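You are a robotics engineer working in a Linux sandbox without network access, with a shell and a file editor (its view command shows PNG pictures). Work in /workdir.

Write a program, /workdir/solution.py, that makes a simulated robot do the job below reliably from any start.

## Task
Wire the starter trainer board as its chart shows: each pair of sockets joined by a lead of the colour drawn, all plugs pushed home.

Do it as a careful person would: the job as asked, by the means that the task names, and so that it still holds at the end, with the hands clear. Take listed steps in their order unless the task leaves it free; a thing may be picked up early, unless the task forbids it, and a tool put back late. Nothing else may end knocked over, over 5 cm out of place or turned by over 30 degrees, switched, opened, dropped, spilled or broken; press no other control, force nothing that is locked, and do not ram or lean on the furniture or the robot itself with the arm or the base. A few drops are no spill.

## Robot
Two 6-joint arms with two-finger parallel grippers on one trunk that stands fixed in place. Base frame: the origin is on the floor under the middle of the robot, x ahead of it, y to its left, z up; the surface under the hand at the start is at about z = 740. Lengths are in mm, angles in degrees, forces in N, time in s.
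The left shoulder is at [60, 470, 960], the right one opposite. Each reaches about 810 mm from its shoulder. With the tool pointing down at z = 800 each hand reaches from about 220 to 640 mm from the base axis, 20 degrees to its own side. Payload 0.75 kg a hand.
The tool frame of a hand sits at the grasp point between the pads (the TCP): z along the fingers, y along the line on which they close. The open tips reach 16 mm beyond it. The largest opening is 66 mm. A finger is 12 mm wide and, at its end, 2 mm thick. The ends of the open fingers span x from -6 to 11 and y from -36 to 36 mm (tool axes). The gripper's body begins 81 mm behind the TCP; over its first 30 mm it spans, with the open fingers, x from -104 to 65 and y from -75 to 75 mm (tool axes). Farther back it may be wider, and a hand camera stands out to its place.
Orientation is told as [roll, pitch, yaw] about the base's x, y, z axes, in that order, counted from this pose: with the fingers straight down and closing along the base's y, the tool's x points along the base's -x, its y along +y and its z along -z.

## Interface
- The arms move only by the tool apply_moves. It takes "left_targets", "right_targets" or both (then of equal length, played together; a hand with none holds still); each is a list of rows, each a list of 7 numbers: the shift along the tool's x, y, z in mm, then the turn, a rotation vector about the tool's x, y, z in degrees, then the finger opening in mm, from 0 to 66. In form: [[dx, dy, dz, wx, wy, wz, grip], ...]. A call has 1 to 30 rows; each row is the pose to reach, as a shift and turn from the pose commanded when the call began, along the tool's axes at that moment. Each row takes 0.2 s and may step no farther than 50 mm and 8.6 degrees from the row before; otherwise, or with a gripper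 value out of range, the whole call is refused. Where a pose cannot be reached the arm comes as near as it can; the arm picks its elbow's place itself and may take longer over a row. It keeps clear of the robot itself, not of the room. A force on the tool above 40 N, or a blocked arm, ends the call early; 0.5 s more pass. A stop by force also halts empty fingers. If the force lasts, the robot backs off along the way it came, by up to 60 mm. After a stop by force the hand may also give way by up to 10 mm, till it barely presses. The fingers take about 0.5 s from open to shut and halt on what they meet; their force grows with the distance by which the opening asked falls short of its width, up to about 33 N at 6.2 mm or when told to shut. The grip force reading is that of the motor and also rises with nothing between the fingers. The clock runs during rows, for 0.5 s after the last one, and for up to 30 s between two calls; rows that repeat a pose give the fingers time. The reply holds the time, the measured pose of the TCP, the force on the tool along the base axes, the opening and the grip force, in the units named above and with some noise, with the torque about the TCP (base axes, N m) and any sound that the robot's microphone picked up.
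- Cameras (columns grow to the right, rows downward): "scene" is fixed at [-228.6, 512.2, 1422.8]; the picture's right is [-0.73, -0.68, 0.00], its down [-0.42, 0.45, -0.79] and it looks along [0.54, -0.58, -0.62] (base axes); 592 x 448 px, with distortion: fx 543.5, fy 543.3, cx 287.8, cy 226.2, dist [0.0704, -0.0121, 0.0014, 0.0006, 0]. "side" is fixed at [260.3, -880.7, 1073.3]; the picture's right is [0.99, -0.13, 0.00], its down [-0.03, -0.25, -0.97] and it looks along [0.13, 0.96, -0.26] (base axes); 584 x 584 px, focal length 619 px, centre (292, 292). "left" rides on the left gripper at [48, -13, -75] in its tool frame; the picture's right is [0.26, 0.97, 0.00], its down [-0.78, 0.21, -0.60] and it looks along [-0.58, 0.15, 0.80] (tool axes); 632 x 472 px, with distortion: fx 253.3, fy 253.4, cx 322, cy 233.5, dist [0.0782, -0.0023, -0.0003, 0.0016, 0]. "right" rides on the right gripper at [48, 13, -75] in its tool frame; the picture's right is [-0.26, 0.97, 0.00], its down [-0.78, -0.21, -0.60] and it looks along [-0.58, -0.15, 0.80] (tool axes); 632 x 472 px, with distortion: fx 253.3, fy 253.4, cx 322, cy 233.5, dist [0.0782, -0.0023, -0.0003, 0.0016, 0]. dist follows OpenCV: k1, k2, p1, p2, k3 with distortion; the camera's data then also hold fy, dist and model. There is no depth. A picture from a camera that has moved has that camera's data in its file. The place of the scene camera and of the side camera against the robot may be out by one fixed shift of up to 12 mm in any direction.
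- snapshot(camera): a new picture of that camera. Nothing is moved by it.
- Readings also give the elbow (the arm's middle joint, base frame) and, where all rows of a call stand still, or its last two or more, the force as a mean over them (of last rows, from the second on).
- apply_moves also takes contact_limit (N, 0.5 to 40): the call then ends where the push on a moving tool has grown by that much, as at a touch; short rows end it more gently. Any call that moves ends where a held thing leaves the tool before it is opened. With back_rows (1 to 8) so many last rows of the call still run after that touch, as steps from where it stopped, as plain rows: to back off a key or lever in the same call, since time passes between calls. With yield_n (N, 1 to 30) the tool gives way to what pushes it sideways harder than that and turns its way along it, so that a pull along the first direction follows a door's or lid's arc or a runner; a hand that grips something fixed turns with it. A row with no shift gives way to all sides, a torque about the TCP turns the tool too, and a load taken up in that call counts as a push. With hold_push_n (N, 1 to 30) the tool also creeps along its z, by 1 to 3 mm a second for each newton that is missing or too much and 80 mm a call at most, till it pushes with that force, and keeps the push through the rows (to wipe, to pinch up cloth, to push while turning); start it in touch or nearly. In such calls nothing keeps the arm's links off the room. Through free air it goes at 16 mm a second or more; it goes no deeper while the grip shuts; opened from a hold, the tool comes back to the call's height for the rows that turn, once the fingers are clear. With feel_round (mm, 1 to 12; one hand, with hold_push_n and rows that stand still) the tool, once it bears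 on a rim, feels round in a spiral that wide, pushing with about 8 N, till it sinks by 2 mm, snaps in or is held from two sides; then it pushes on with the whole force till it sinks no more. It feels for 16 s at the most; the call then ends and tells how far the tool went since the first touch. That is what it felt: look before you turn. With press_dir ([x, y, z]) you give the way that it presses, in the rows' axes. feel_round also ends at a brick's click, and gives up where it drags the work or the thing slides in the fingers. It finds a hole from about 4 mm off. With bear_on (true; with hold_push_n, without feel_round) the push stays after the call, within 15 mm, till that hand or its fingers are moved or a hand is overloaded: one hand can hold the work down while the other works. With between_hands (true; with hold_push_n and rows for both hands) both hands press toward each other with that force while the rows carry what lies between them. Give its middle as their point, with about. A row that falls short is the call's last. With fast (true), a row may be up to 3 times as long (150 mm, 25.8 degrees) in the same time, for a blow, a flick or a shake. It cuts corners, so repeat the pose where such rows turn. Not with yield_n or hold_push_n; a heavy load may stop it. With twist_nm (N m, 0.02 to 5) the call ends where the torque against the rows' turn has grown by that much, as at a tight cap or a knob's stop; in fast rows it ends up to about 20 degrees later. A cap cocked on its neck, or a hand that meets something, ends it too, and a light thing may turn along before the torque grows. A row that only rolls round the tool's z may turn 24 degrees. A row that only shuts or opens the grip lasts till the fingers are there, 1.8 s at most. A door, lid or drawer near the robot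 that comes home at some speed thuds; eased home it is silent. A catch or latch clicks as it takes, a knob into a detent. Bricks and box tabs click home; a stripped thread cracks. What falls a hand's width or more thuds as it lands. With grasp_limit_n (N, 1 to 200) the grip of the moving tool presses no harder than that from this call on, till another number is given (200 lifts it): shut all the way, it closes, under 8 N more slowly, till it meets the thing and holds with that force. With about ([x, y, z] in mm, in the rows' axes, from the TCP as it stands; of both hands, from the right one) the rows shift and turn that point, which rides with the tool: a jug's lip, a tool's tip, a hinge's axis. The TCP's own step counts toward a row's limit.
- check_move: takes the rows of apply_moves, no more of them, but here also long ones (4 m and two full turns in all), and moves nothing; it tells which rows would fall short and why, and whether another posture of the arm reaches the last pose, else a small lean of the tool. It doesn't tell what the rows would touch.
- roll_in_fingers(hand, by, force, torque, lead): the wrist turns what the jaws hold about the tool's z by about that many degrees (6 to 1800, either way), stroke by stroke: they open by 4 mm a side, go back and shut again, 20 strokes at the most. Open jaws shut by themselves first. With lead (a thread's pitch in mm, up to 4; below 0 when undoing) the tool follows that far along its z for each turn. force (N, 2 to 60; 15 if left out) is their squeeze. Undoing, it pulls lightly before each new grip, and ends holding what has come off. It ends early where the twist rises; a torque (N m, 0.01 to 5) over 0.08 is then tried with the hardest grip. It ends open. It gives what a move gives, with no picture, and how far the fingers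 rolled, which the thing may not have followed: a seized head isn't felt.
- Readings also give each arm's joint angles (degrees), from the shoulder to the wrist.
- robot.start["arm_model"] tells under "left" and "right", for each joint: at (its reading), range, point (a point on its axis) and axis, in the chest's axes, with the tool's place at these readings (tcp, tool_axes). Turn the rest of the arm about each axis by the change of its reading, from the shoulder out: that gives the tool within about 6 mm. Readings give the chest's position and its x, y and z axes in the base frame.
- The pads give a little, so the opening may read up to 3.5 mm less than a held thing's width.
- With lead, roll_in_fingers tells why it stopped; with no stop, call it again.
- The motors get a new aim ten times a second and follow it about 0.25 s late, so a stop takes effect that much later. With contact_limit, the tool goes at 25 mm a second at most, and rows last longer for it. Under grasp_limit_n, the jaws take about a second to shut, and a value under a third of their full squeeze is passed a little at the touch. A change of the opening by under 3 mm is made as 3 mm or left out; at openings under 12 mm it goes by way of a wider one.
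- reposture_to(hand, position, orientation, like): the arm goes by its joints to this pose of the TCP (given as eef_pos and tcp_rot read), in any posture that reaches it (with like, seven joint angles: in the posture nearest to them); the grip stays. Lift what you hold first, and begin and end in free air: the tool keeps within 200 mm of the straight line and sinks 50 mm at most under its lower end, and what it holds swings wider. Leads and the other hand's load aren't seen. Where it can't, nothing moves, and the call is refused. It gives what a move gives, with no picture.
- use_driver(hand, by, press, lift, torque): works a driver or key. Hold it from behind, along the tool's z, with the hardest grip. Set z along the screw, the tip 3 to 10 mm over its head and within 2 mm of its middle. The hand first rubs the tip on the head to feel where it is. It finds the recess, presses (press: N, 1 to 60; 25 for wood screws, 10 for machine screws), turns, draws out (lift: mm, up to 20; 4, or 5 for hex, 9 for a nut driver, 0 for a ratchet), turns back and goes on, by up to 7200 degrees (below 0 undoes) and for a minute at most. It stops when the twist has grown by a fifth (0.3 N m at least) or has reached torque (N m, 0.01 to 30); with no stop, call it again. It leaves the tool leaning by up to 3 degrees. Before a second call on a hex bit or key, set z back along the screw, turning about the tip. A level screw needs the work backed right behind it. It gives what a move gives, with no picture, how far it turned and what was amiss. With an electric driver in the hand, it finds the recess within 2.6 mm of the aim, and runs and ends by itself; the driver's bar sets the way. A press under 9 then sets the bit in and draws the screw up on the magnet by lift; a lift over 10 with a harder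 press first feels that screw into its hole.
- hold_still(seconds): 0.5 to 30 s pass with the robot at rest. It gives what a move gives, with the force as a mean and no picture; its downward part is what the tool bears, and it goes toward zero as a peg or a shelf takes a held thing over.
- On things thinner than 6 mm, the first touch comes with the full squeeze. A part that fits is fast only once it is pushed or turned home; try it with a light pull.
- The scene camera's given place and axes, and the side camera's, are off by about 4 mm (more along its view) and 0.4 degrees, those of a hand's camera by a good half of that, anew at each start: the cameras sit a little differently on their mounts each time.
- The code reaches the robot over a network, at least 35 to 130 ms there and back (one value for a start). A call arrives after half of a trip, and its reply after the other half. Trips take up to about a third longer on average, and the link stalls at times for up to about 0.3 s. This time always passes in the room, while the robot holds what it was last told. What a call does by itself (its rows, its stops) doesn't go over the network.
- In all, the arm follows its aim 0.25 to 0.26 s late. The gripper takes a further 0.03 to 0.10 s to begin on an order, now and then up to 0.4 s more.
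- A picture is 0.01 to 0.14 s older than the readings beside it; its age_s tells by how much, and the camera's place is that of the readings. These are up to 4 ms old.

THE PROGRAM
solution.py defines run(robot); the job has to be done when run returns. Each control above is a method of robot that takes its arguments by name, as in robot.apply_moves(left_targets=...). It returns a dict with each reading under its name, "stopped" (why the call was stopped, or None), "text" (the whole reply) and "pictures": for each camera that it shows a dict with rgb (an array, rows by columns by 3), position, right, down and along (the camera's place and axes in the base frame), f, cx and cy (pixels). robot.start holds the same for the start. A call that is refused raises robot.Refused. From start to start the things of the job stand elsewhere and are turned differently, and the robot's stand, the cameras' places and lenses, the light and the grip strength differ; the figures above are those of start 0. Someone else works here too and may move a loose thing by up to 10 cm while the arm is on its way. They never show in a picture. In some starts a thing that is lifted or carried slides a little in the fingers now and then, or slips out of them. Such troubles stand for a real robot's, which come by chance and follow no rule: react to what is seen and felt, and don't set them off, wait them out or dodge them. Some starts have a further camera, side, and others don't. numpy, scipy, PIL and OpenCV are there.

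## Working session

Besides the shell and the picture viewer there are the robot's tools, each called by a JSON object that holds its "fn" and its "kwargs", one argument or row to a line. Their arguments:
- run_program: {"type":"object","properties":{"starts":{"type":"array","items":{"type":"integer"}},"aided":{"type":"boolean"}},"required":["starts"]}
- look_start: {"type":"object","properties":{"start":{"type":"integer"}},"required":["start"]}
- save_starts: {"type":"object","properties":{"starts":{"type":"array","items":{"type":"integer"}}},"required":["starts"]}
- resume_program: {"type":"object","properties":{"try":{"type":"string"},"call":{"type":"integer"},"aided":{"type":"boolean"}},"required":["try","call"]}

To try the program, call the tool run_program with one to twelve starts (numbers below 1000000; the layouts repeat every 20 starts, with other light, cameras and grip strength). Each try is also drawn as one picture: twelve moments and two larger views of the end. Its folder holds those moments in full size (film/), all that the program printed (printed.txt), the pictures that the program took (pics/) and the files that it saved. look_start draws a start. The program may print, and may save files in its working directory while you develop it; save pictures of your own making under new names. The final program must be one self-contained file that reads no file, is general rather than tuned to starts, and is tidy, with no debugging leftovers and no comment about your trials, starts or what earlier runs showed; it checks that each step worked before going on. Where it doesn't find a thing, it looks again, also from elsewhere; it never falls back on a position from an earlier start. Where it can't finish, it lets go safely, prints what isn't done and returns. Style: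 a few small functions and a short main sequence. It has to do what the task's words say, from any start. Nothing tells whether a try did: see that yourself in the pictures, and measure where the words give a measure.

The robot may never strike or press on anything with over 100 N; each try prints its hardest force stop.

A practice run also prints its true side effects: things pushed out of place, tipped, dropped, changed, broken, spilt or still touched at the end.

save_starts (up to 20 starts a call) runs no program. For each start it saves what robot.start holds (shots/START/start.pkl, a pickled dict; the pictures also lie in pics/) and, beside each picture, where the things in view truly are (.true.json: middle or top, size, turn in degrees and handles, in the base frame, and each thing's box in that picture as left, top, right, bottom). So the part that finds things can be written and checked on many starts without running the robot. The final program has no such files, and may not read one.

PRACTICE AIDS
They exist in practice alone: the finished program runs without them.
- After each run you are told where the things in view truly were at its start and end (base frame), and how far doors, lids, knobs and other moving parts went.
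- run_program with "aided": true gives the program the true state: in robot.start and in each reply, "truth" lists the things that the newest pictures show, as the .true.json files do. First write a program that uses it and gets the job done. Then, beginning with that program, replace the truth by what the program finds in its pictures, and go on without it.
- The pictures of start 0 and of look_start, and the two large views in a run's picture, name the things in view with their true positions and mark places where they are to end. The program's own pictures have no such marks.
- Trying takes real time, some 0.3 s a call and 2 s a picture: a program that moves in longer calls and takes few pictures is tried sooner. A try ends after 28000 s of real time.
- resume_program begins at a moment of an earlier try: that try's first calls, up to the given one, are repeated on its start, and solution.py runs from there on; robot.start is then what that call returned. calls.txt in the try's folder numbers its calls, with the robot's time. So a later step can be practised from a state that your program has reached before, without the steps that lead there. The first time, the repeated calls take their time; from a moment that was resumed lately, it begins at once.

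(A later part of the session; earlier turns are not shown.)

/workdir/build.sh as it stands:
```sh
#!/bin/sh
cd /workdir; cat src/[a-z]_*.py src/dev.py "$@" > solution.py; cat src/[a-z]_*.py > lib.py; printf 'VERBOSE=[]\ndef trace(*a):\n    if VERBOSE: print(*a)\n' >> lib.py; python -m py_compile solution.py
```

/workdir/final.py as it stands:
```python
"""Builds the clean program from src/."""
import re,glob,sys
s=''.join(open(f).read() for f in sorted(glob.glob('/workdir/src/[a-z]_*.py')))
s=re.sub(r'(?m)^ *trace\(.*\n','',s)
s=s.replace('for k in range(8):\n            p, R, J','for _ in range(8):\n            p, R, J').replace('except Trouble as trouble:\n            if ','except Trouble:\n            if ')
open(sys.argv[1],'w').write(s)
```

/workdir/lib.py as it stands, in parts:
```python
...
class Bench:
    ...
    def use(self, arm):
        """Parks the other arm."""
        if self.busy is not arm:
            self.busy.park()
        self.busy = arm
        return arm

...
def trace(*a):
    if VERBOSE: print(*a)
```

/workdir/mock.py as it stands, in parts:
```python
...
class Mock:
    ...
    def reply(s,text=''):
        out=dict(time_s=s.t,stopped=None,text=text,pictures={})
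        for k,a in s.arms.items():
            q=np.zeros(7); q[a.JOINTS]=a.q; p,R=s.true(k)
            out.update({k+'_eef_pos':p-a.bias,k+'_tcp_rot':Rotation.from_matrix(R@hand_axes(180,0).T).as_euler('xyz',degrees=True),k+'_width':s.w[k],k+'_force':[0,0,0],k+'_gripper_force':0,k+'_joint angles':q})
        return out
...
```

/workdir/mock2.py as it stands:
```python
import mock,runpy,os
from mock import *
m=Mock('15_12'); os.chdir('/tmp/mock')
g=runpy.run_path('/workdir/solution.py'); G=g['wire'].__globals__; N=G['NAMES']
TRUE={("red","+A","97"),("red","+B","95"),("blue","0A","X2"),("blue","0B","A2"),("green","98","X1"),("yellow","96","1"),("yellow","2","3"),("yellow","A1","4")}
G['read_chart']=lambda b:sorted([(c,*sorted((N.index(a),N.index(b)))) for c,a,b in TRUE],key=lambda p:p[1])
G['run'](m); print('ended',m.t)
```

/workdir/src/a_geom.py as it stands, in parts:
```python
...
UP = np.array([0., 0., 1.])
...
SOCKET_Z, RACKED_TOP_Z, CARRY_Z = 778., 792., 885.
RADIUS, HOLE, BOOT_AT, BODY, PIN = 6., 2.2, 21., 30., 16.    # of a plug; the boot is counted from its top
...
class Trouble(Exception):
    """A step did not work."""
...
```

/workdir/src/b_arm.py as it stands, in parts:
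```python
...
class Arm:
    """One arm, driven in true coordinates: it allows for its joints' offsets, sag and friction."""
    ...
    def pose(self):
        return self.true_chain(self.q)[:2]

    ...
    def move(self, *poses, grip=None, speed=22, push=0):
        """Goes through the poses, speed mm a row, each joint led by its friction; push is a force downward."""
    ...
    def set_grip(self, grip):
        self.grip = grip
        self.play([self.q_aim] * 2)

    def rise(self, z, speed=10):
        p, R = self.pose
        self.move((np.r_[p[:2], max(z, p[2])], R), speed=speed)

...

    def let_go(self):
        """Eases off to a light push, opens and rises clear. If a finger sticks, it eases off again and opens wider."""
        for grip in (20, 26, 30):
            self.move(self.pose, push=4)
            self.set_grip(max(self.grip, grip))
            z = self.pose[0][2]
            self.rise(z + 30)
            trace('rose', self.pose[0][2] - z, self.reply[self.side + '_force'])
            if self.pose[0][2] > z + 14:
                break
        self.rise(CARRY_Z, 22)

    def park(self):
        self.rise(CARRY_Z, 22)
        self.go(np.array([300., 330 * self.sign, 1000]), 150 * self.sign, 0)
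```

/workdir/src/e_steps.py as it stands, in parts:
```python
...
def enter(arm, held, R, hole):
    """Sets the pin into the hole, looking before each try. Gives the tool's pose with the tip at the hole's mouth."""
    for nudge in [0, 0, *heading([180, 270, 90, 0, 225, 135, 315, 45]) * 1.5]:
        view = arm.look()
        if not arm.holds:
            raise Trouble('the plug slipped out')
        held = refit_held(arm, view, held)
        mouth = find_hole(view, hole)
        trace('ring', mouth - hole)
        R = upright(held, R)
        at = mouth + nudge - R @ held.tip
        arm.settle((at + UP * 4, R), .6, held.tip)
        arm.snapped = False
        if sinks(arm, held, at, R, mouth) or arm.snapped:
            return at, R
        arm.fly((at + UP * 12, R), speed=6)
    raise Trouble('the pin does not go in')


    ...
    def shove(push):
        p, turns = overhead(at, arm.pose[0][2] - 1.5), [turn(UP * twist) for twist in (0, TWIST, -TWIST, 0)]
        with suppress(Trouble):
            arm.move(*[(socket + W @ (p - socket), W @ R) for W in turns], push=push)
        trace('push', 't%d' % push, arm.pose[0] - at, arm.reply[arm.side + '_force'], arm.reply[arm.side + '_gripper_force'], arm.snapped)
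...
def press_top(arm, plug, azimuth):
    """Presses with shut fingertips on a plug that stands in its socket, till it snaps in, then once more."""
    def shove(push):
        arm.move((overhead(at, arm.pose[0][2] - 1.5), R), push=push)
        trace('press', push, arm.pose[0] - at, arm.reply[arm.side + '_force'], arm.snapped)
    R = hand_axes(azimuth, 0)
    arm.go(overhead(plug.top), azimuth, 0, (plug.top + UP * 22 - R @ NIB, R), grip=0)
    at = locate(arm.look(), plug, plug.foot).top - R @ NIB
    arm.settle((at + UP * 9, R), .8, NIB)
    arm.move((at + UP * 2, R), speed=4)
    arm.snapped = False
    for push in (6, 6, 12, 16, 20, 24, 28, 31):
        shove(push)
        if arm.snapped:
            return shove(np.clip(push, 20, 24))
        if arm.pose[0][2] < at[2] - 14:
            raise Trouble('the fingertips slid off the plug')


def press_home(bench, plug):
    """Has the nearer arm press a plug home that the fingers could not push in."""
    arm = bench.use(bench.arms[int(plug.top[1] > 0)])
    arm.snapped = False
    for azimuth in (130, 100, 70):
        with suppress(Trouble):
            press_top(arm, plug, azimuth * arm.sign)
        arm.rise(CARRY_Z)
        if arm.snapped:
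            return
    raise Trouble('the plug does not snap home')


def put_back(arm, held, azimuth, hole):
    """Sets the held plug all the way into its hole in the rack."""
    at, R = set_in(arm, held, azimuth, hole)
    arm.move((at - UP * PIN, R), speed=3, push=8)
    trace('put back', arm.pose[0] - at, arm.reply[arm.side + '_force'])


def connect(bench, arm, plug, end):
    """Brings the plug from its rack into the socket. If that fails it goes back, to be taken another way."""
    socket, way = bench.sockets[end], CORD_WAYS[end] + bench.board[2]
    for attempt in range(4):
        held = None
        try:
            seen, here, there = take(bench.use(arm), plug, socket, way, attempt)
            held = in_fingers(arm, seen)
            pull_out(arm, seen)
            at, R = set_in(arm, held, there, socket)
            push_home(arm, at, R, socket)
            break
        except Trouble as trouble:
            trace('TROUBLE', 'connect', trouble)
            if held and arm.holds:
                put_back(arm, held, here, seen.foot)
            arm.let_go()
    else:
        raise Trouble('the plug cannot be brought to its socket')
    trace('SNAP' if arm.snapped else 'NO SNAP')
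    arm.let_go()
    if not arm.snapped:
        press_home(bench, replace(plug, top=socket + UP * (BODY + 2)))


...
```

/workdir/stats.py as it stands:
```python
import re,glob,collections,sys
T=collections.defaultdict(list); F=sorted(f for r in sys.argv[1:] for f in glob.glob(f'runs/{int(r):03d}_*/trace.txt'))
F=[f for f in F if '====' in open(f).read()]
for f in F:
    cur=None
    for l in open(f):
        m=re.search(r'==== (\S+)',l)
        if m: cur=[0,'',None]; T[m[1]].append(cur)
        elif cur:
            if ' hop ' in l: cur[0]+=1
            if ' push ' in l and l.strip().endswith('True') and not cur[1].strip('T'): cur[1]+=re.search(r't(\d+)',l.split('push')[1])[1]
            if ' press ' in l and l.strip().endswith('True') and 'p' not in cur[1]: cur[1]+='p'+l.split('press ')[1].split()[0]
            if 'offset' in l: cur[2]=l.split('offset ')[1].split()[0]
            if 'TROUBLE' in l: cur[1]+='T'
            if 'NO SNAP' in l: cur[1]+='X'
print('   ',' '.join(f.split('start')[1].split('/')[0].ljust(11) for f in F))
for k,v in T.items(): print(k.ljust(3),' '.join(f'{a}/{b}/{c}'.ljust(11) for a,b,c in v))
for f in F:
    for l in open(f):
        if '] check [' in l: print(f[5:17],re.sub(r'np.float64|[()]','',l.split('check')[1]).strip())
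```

```bash
cd /workdir && python - <<'E'
def sub(f,a,b):
    s=open(f).read(); assert s.count(a)==1,(f,a,s.count(a)); open(f,'w').write(s.replace(a,b))
A,B,E='src/a_geom.py','src/b_arm.py','src/e_steps.py'
s=open(B).read(); i,j=s.index('    def let_go(self):'),s.index('    def park(self):')
open(B,'w').write(s[:i]+'''    def let_go(self):
        """Eases off, opens and rises clear, opening wider if a finger sticks. Tells whether it tugged at the plug."""
        for grip in (20, 26, 30):
            p, R = self.pose
            self.move((p, R))
            tugged = grip > 20 or self.pose[0][2] > p[2] + .55
            self.set_grip(max(self.grip, grip))
            self.move((p + UP * 30, R), speed=10)
            trace('rose', self.pose[0][2] - p[2], self.reply[self.side + '_force'], tugged)
            if self.pose[0][2] > p[2] + 13:
                break
        self.rise(CARRY_Z, 22)
        return tugged

'''+s[j:])
s=open(E).read(); i,j=s.index('    arm.snapped = False\n    for push in (6, 6'),s.index('def put_back(')
open(E,'w').write(s[:i]+'''    for push in (6, 6, 12, 16, 20, 24, 28, 31):
        shove(push)
        if arm.snapped and push >= 16:
            return shove(np.clip(push, 20, 24))
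        if arm.pose[0][2] < at[2] - 14:
            break
    raise Trouble('the fingertips do not get the plug in')


def press_home(bench, plug, socket, snapped):
    """Has the nearer arm press on a plug that has not snapped in, or that may have been drawn up a little since."""
    arm = bench.use(bench.arms[int(socket[1] > 0)])
    arm.snapped = snapped
    for azimuth in (130, 100, 70):
        top = socket + UP * (BODY if arm.snapped else BODY + 2)
        try:
            return press_top(arm, replace(plug, top=top), azimuth * arm.sign)
        except Trouble as trouble:
            trace('TROUBLE', 'press', trouble)
            continue
        finally:
            arm.rise(CARRY_Z)
    raise Trouble('the plug cannot be pressed home')


'''+s[j:])
sub(E,'''    arm.let_go()
    if not arm.snapped:
        press_home(bench, replace(plug, top=socket + UP * (BODY + 2)))''','''    if arm.let_go() or not arm.snapped:
        press_home(bench, plug, socket, arm.snapped)''')
s=open('final.py').read()
open('final.py','w').write(s.replace("open(sys.argv[1]","s=s.replace('except Trouble as trouble:\\n            continue','except Trouble:\\n            continue')\nopen(sys.argv[1]"))
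E
cat > src/x8.py <<'E'

_let_go = Arm.let_go
Arm.let_go = lambda self: _let_go(self) or True
E
./build.sh src/x8.py && python mock2.py | tail -2; sed -n '/^def press_top/,/^def put_back/p' src/e_steps.py
```

```text
Not done: no plug is seen in socket 98.
ended 968.500000000058
def press_top(arm, plug, azimuth):
    """Presses with shut fingertips on a plug that stands in its socket, till it snaps in, then once more."""
    def shove(push):
        arm.move((overhead(at, arm.pose[0][2] - 1.5), R), push=push)
        trace('press', push, arm.pose[0] - at, arm.reply[arm.side + '_force'], arm.snapped)
    R = hand_axes(azimuth, 0)
    arm.go(overhead(plug.top), azimuth, 0, (plug.top + UP * 22 - R @ NIB, R), grip=0)
    at = locate(arm.look(), plug, plug.foot).top - R @ NIB
    arm.settle((at + UP * 9, R), .8, NIB)
    arm.move((at + UP * 2, R), speed=4)
    for push in (6, 6, 12, 16, 20, 24, 28, 31):
        shove(push)
        if arm.snapped and push >= 16:
            return shove(np.clip(push, 20, 24))
        if arm.pose[0][2] < at[2] - 14:
            break
    raise Trouble('the fingertips do not get the plug in')


def press_home(bench, plug, socket, snapped):
    """Has the nearer arm press on a plug that has not snapped in, or that may have been drawn up a little since."""
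    arm = bench.use(bench.arms[int(socket[1] > 0)])
    arm.snapped = snapped
    for azimuth in (130, 100, 70):
        top = socket + UP * (BODY if arm.snapped else BODY + 2)
        try:
            return press_top(arm, replace(plug, top=top), azimuth * arm.sign)
        except Trouble as trouble:
            trace('TROUBLE', 'press', trouble)
            continue
        finally:
            arm.rise(CARRY_Z)
    raise Trouble('the plug cannot be pressed home')


def put_back(arm, held, azimuth, hole):
```

{"fn": "run_program", "kwargs": {
  "starts": [536,537,538,539]
}}

```text
start 536: the program ran to its end; ended at 1042 s after 737 calls; force stops 0; side effects: none; picture: runs/035_start536/film.png
truly, at the start (base frame, mm): red patch lead middle [237.0, 323.0, 750.0]; red banana plug middle [219.0, 220.0, 769.0], turned -180.0 degrees; red banana plug middle [255.0, 220.0, 769.0], turned 180.0 degrees; red patch lead middle [309.0, 323.0, 750.0]; red banana plug middle [291.0, 220.0, 769.0], turned -180.0 degrees; red banana plug middle [327.0, 220.0, 769.0], turned 180.0 degrees; blue patch lead middle [381.0, 323.0, 750.0]; blue banana plug middle [363.0, 220.0, 769.0], turned -180.0 degrees; blue banana plug middle [399.0, 220.0, 769.0], turned 180.0 degrees; green patch lead middle [453.0, 323.0, 750.0]; green banana plug middle [435.0, 220.0, 769.0], turned -180.0 degrees; green banana plug middle [471.0, 220.0, 769.0], turned 180.0 degrees; yellow patch lead middle [237.0, -323.0, 750.0]; yellow banana plug middle [219.0, -220.0, 769.0], turned 0.0 degrees; yellow banana plug middle [255.0, -220.0, 769.0], turned 0.0 degrees; yellow patch lead middle [309.0, -323.0, 750.0]
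truly, at the end (base frame, mm): red patch lead middle [280.0, 107.0, 765.0]; red banana plug middle [374.0, 18.0, 785.0], turned -101.0 degrees; red banana plug middle [374.0, 148.0, 785.0], turned -123.0 degrees; red patch lead middle [287.0, 30.0, 775.0]; red banana plug middle [374.0, -38.0, 785.0], turned -83.0 degrees; red banana plug middle [374.0, 120.0, 785.0], turned -31.0 degrees; blue patch lead middle [355.0, 190.0, 780.0]; blue banana plug middle [270.0, 125.0, 785.0], turned 162.0 degrees; blue banana plug middle [374.0, 92.0, 785.0], turned -151.0 degrees; green patch lead middle [367.0, 130.0, 777.0]; green banana plug middle [270.0, 95.0, 785.0], turned 123.0 degrees; green banana plug middle [374.0, -10.0, 785.0], turned 148.0 degrees; yellow patch lead middle [272.0, -127.0, 766.0]; yellow banana plug middle [270.0, -15.0, 785.0], turned -20.0 degrees; yellow banana plug middle [374.0, -66.0, 785.0], turned -47.0 degrees; yellow patch lead middle [291.0, -207.0, 771.0]

start 537: the program ran to its end; ended at 1008 s after 707 calls; force stops 0; side effects: none; picture: runs/035_start537/film.png
truly, at the start (base frame, mm): red patch lead middle [237.0, 323.0, 750.0]; red banana plug middle [219.0, 220.0, 769.0], turned 180.0 degrees; red banana plug middle [255.0, 220.0, 769.0], turned 180.0 degrees; red patch lead middle [309.0, 323.0, 750.0]; red banana plug middle [291.0, 220.0, 769.0], turned 180.0 degrees; red banana plug middle [327.0, 220.0, 769.0], turned 180.0 degrees; blue patch lead middle [381.0, 323.0, 750.0]; blue banana plug middle [363.0, 220.0, 769.0], turned 180.0 degrees; blue banana plug middle [399.0, 220.0, 769.0], turned 180.0 degrees; green patch lead middle [453.0, 323.0, 750.0]; green banana plug middle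 [435.0, 220.0, 769.0], turned 180.0 degrees; green banana plug middle [471.0, 220.0, 769.0], turned 180.0 degrees; yellow patch lead middle [237.0, -323.0, 750.0]; yellow banana plug middle [219.0, -220.0, 769.0], turned 0.0 degrees; yellow banana plug middle [255.0, -220.0, 769.0], turned 0.0 degrees; yellow patch lead middle [309.0, -323.0, 750.0]
truly, at the end (base frame, mm): red patch lead middle [280.0, 107.0, 765.0]; red banana plug middle [374.0, 18.0, 785.0], turned -106.0 degrees; red banana plug middle [374.0, 148.0, 785.0], turned -120.0 degrees; red patch lead middle [288.0, 28.0, 775.0]; red banana plug middle [374.0, -38.0, 785.0], turned -75.0 degrees; red banana plug middle [374.0, 120.0, 785.0], turned -31.0 degrees; blue patch lead middle [357.0, 185.0, 780.0]; blue banana plug middle [270.0, 125.0, 785.0], turned 160.0 degrees; blue banana plug middle [374.0, 92.0, 785.0], turned -152.0 degrees; green patch lead middle [371.0, 129.0, 778.0]; green banana plug middle [270.0, 95.0, 785.0], turned 122.0 degrees; green banana plug middle [374.0, -10.0, 785.0], turned 149.0 degrees; yellow patch lead middle [270.0, -126.0, 766.0]; yellow banana plug middle [270.0, -15.0, 785.0], turned -22.0 degrees; yellow banana plug middle [374.0, -66.0, 785.0], turned -47.0 degrees; yellow patch lead middle [298.0, -205.0, 771.0]

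start 538: the program ran to its end; ended at 1047 s after 715 calls; force stops 0; side effects: none; picture: runs/035_start538/film.png
truly, at the start (base frame, mm): red patch lead middle [237.0, 323.0, 750.0]; red banana plug middle [219.0, 220.0, 769.0], turned -180.0 degrees; red banana plug middle [255.0, 220.0, 769.0], turned 180.0 degrees; red patch lead middle [309.0, 323.0, 750.0]; red banana plug middle [291.0, 220.0, 769.0], turned -180.0 degrees; red banana plug middle [327.0, 220.0, 769.0], turned 180.0 degrees; blue patch lead middle [381.0, 323.0, 750.0]; blue banana plug middle [363.0, 220.0, 769.0], turned -180.0 degrees; blue banana plug middle [399.0, 220.0, 769.0], turned 180.0 degrees; green patch lead middle [453.0, 323.0, 750.0]; green banana plug middle [435.0, 220.0, 769.0], turned -180.0 degrees; green banana plug middle [471.0, 220.0, 769.0], turned 180.0 degrees; yellow patch lead middle [237.0, -323.0, 750.0]; yellow banana plug middle [219.0, -220.0, 769.0], turned 0.0 degrees; yellow banana plug middle [255.0, -220.0, 769.0], turned 0.0 degrees; yellow patch lead middle [309.0, -323.0, 750.0]
truly, at the end (base frame, mm): red patch lead middle [281.0, 109.0, 765.0]; red banana plug middle [374.0, 18.0, 785.0], turned -105.0 degrees; red banana plug middle [374.0, 148.0, 785.0], turned -126.0 degrees; red patch lead middle [286.0, 28.0, 778.0]; red banana plug middle [374.0, -38.0, 785.0], turned -74.0 degrees; red banana plug middle [374.0, 120.0, 785.0], turned -35.0 degrees; blue patch lead middle [356.0, 190.0, 781.0]; blue banana plug middle [270.0, 125.0, 785.0], turned 160.0 degrees; blue banana plug middle [374.0, 92.0, 785.0], turned -150.0 degrees; green patch lead middle [366.0, 131.0, 777.0]; green banana plug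 middle [270.0, 95.0, 785.0], turned 125.0 degrees; green banana plug middle [374.0, -10.0, 785.0], turned 154.0 degrees; yellow patch lead middle [265.0, -122.0, 766.0]; yellow banana plug middle [270.0, -15.0, 785.0], turned -33.0 degrees; yellow banana plug middle [374.0, -66.0, 785.0], turned -49.0 degrees; yellow patch lead middle [297.0, -207.0, 770.0]

start 539: the program ran to its end; ended at 1016 s after 688 calls; force stops 0; side effects: none; picture: runs/035_start539/film.png
truly, at the start (base frame, mm): red patch lead middle [237.0, 323.0, 750.0]; red banana plug middle [219.0, 220.0, 769.0], turned 180.0 degrees; red banana plug middle [255.0, 220.0, 769.0], turned 180.0 degrees; red patch lead middle [309.0, 323.0, 750.0]; red banana plug middle [291.0, 220.0, 769.0], turned 180.0 degrees; red banana plug middle [327.0, 220.0, 769.0], turned 180.0 degrees; blue patch lead middle [381.0, 323.0, 750.0]; blue banana plug middle [363.0, 220.0, 769.0], turned 180.0 degrees; blue banana plug middle [399.0, 220.0, 769.0], turned 180.0 degrees; green patch lead middle [453.0, 323.0, 750.0]; green banana plug middle [435.0, 220.0, 769.0], turned 180.0 degrees; green banana plug middle [471.0, 220.0, 769.0], turned 180.0 degrees; yellow patch lead middle [237.0, -323.0, 750.0]; yellow banana plug middle [219.0, -220.0, 769.0], turned 0.0 degrees; yellow banana plug middle [255.0, -220.0, 769.0], turned 0.0 degrees; yellow patch lead middle [309.0, -323.0, 750.0]
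truly, at the end (base frame, mm): red patch lead middle [289.0, 115.0, 766.0]; red banana plug middle [374.0, 18.0, 785.0], turned -102.0 degrees; red banana plug middle [374.0, 148.0, 785.0], turned -152.0 degrees; red patch lead middle [288.0, 28.0, 775.0]; red banana plug middle [374.0, -38.0, 785.0], turned -74.0 degrees; red banana plug middle [374.0, 120.0, 785.0], turned -31.0 degrees; blue patch lead middle [359.0, 173.0, 791.0]; blue banana plug middle [270.0, 125.0, 785.0], turned 158.0 degrees; blue banana plug middle [374.0, 92.0, 785.0], turned -151.0 degrees; green patch lead middle [365.0, 130.0, 787.0]; green banana plug middle [270.0, 95.0, 785.0], turned 133.0 degrees; green banana plug middle [374.0, -10.0, 785.0], turned 152.0 degrees; yellow patch lead middle [270.0, -127.0, 766.0]; yellow banana plug middle [270.0, -15.0, 785.0], turned -18.0 degrees; yellow banana plug middle [374.0, -66.0, 785.0], turned -47.0 degrees; yellow patch lead middle [298.0, -207.0, 770.0]
```

```bash
cd /workdir; cat runs/035_*/printed.txt | cut -c1-150; python stats.py 35 | tail -21; grep -h "rose" runs/035_*/trace.txt | awk '{print $4, $NF}' | sort -n | awk 'NR<=3 || $2=="True"'; echo; grep -h " press 20" runs/035_*/trace.txt | python3 -c "
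import sys,re,numpy as np
A=np.array([[float(x) for x in re.findall(r'-?\d+\.?\d*',l.split('press 20')[1])] for l in sys.stdin]); print(len(A))
for q in (0,10,50,90,100): print(q,np.percentile(np.c_[np.linalg.norm(A[:,:2],axis=1),A[:,2:]],q,axis=0).round(1))"; grep -h '!!' runs/035_*/trace.txt | cut -c1-200
```

```text
    536         537         538         539        
1   1/16p6/-60  1/18p6/-60  1/18p6/-45  1/16p6/-60 
96  1/18p6/-45  1/18p6/-45  1/18p6/-45  1/20p6/-45 
4   1/20p6/45   1/18p6/45   2/18p6/45   1/18p6/45  
A1  1/20p6/-45  1/18p6/-45  1/18p6/-45  1/23p6/-45 
0B  1/20p6/60   1/12p6/60   1/16p6/60   2/20p6/60  
A2  2/18p6/90   1/18p6/120  1/16p6/90   1/23p6/90  
3   1/18p6/45   1/16p6/45   1/16p6/45   1/16p6/45  
2   1/18p6/-45  1/16p6/-45  1/16p6/-45  1/16p6/-45 
97  1/18p6/-90  1/20p6/-60  1/18p6/-60  1/18p6/-60 
+A  1/18p6/-90  1/16p6/-90  1/18p6/-90  1/16p6/-90 
95  1/18p6/-45  1/18p6/-45  1/16p6/-45  1/18p6/-45 
+B  1/18p6/-120 2/18p6/-120 1/18p6/-120 1/16p6/-120
X2  1/20p6/45   1/18p6/45   1/20p6/45   1/16p6/45  
0A  1/16p6/-45  1/20p6/-45  1/16p6/-45  1/16p6/-45 
X1  2/20p6/45   1/18p6/45   1/18p6/45   1/16p6/60  
98  1/18p6/45   1/20p6/45   2/18p6/45   1/16p6/45  
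035_start536 [0.73, 0.66, 0.72, 0.62, 0.48, 0.64, 0.68, 0.8, 0.68, 0.66, 0.68, 0.74, 0.72, 0.6, 0.74, 0.65]
035_start537 [0.75, 0.62, 0.71, 0.67, 0.54, 0.76, 0.73, 0.77, 0.68, 0.68, 0.69, 0.7, 0.7, 0.59, 0.76, 0.68]
035_start538 [0.71, 0.61, 0.68, 0.66, 0.59, 0.72, 0.69, 0.74, 0.63, 0.63, 0.65, 0.65, 0.73, 0.6, 0.73, 0.68]
035_start539 [0.76, 0.65, 0.7, 0.71, 0.52, 0.7, 0.69, 0.76, 0.66, 0.62, 0.66, 0.69, 0.68, 0.56, 0.74, 0.68]
21.66663688568883 False
21.75642696975251 False
22.277487579975286 False

64
0 [  0.2  -1.  -13.5 -18.1  19.7]
10 [ 0.3 -0.8 -5.7 -8.2 22.5]
50 [ 0.7  0.2 -2.   0.8 28.5]
90 [ 1.2  0.9  5.5  9.7 32.9]
100 [ 1.9  1.3 11.2 13.  34.3]
```

```bash
cd /workdir && ./build.sh && python final.py solution.py && python -m py_compile solution.py && (python -m pyflakes solution.py 2>&1 | head); awk 'length>120' solution.py; grep -n "trace(\|as trouble\|open(\|pickle" solution.py; wc -l solution.py; python mock2.py | tail -1; sed -n '/^# -* the steps/,$p' solution.py
```

```text
python3.13: No module named pyflakes
907:        except Trouble as trouble:
919:    except (Trouble, robot.Refused) as trouble:
923 solution.py
ended 968.500000000058
# ---------------------------------------------------------------- the steps

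def grasps(arm, plug, socket, way):
    """Azimuths of the hand at the rack and at the socket that bring the cord round to that way, the easiest first."""
    boots = np.array([unwound(azimuth_of(plug.boot), 90 * arm.sign), unwound(way, 120 * arm.sign)])
    offsets = np.array([-120, -90, -60, -45, 45, 60, 90, 120]) * arm.sign
    margin = np.array([-10, 0, -3])
    for offset in sorted(offsets, key=lambda o: np.abs(boots + o - 110 * arm.sign).max() + abs(abs(o) - 75) / 2):
        here, there = (overhead(plug.top), boots[0] + offset, LEAN), (overhead(socket), boots[1] + offset, LEAN)
        pick = [(plug.top + margin, hand_axes(*here[1:])), (here[0], hand_axes(*here[1:]))]
        push = [(socket + UP * BODY + margin, hand_axes(there[1] + twist, LEAN)) for twist in (TWIST, -TWIST)]
        if arm.reaches(*route(arm.stance, here), *pick, *route(here, there), *push):
            yield here[1], there[1]


def take(arm, plug, socket, way, attempt):
    """Grips the plug in its rack. Gives it as seen, and the hand's azimuths here and at the socket."""
    azimuth = (110 + 25 * attempt) * arm.sign
    arm.go(overhead(plug.top) - heading(azimuth) * 25, azimuth, -10, grip=24)
    view = arm.look()
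    seen = locate(view, plug, plug.foot)
    seen.boot = find_boot(view, seen)
    choices = list(islice(grasps(arm, seen, socket, way), attempt + 1))
    if not choices:
        raise Trouble('no grasp is in reach')
    here, there = choices[attempt % len(choices)]
    R = hand_axes(here, LEAN)
    arm.go(overhead(seen.top), here, LEAN, (seen.top + seen.axis * 30, swing(UP, seen.axis) @ R))
    seen = locate(arm.look(), seen, plug.foot)
    arm.settle((seen.top, swing(UP, seen.axis) @ R), 1)
    arm.set_grip(0)
    if not arm.holds:
        raise Trouble('the fingers missed the plug')
    return seen, here, there


def in_fingers(arm, plug):
    """The plug just gripped, in the tool's frame."""
    held = plug.relative(*arm.pose)
    return replace(held, top=held.top * [1, 0, 1], axis=unit(held.axis * [1, 0, 1]))


def pull_out(arm, plug):
    """Draws the plug out and a little toward its cord, which frees a cord that is hooked round the rack."""
    p, R = arm.pose
    with suppress(Trouble):    # a pin that binds comes free as the hand rises straight up
        arm.move((p + plug.axis * (PIN + 2), R), (p + plug.axis * (PIN + 14) + plug.boot * 22, R), speed=7)


def upright(held, R):
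    """The tool axes nearest to R in which the held plug is upright."""
    return swing(R @ held.axis, UP) @ R


def sinks(arm, held, at, R, mouth):
    """Lowers the pin onto the mouth of a hole; whether it goes in under a light push and under a firmer one."""
    p, R_now = arm.pose
    arm.move((overhead(p, at[2] - 2), R_now), speed=4)
    arm.move((overhead(p, at[2] - 3), R_now), push=8)
    if held.moved(*arm.pose).tip[2] > mouth[2] - 3.5:
        return False
    arm.move(*[(overhead(at, arm.pose[0][2] - 1.5), R)] * 2, push=12)
    return held.moved(*arm.pose).tip[2] < mouth[2] - 6


def enter(arm, held, R, hole):
    """Sets the pin into the hole, looking before each try. Gives the tool's pose with the tip at the hole's mouth."""
    for nudge in [0, 0, *heading([180, 270, 90, 0, 225, 135, 315, 45]) * 1.5]:
        view = arm.look()
        if not arm.holds:
            raise Trouble('the plug slipped out')
        held = refit_held(arm, view, held)
        mouth = find_hole(view, hole)
        R = upright(held, R)
        at = mouth + nudge - R @ held.tip
        arm.settle((at + UP * 4, R), .6, held.tip)
        arm.snapped = False
        if sinks(arm, held, at, R, mouth) or arm.snapped:
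            return at, R
        arm.fly((at + UP * 12, R), speed=6)
    raise Trouble('the pin does not go in')


def set_in(arm, held, azimuth, hole):
    """Carries the held plug to the hole and sets its pin in. A second try goes higher, to free a caught cord."""
    R = upright(held, hand_axes(azimuth, LEAN))
    hover = hole + UP * 15 - R @ held.tip
    for height in (CARRY_Z, CARRY_Z + 70):
        try:
            if arm.pose[0][2] < height - 20:
                arm.rise(height)
            arm.go(overhead(hole, height), azimuth, LEAN, (hover, R))
            if length(arm.pose[0] - hover) > 20:
                raise Trouble('the cord holds the hand back')
            return enter(arm, held, R, hole)
        except Trouble:
            if not arm.holds or height > CARRY_Z:
                raise


def push_home(arm, at, R, socket):
    """Pushes ever harder till the plug snaps in, then once more. Twisting keeps the pin from binding."""
    def shove(push):
        p, turns = overhead(at, arm.pose[0][2] - 1.5), [turn(UP * twist) for twist in (0, TWIST, -TWIST, 0)]
        with suppress(Trouble):
            arm.move(*[(socket + W @ (p - socket), W @ R) for W in turns], push=push)
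    for push in (16, 18, 20, 23, 26):
        if arm.snapped:
            break
        shove(push)
        if length((arm.pose[0] - at)[:2]) > 6 and not arm.snapped:
            raise Trouble('the pin slid off the socket')
    if arm.snapped:
        shove(push)


def press_top(arm, plug, azimuth):
    """Presses with shut fingertips on a plug that stands in its socket, till it snaps in, then once more."""
    def shove(push):
        arm.move((overhead(at, arm.pose[0][2] - 1.5), R), push=push)
    R = hand_axes(azimuth, 0)
    arm.go(overhead(plug.top), azimuth, 0, (plug.top + UP * 22 - R @ NIB, R), grip=0)
    at = locate(arm.look(), plug, plug.foot).top - R @ NIB
    arm.settle((at + UP * 9, R), .8, NIB)
    arm.move((at + UP * 2, R), speed=4)
    for push in (6, 6, 12, 16, 20, 24, 28, 31):
        shove(push)
        if arm.snapped and push >= 16:
            return shove(np.clip(push, 20, 24))
        if arm.pose[0][2] < at[2] - 14:
            break
    raise Trouble('the fingertips do not get the plug in')


def press_home(bench, plug, socket, snapped):
    """Has the nearer arm press on a plug that has not snapped in, or that may have been drawn up a little since."""
    arm = bench.use(bench.arms[int(socket[1] > 0)])
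    arm.snapped = snapped
    for azimuth in (130, 100, 70):
        top = socket + UP * (BODY if arm.snapped else BODY + 2)
        try:
            return press_top(arm, replace(plug, top=top), azimuth * arm.sign)
        except Trouble:
            continue
        finally:
            arm.rise(CARRY_Z)
    raise Trouble('the plug cannot be pressed home')


def put_back(arm, held, azimuth, hole):
    """Sets the held plug all the way into its hole in the rack."""
    at, R = set_in(arm, held, azimuth, hole)
    arm.move((at - UP * PIN, R), speed=3, push=8)


def connect(bench, arm, plug, end):
    """Brings the plug from its rack into the socket. If that fails it goes back, to be taken another way."""
    socket, way = bench.sockets[end], CORD_WAYS[end] + bench.board[2]
    for attempt in range(4):
        held = None
        try:
            seen, here, there = take(bench.use(arm), plug, socket, way, attempt)
            held = in_fingers(arm, seen)
            pull_out(arm, seen)
            at, R = set_in(arm, held, there, socket)
            push_home(arm, at, R, socket)
            break
        except Trouble:
            if held and arm.holds:
                put_back(arm, held, here, seen.foot)
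            arm.let_go()
    else:
        raise Trouble('the plug cannot be brought to its socket')
    if arm.let_go() or not arm.snapped:
        press_home(bench, plug, socket, arm.snapped)


def unseen(bench, moves):
    """The sockets in which no plug of the right colour is seen to stand."""
    views = [bench.use(arm).look_from(*stance, grip=0) for arm in bench.arms[::-1] for stance in CHECKING]
    tops = bench.sockets + UP * BODY
    return [end for _, plug, end in moves if presence(views, plug.colour, tops[[end]]) < .2]


def wire(bench):
    """Finds the kit, reads the chart, brings each plug home and looks the board over."""
    leads = find_kit(bench)
    moves = plan(read_chart(bench), leads)
    for arm, plug, end in moves:
        try:
            connect(bench, arm, plug, end)
        except Trouble as trouble:
            print(f'Not done: the {plug.colour} plug for socket {NAMES[end]}; {trouble}.')
            bench.busy.let_go()
    for end in unseen(bench, moves):
        print(f'Not done: no plug is seen in socket {NAMES[end]}.')


def run(robot):
    bench = Bench(robot)
    try:
        wire(bench)
        bench.busy.park()
    except (Trouble, robot.Refused) as trouble:
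        print(f'Not done: {trouble}.')
        with suppress(Trouble, robot.Refused):
            bench.busy.let_go()
            bench.busy.park()
```

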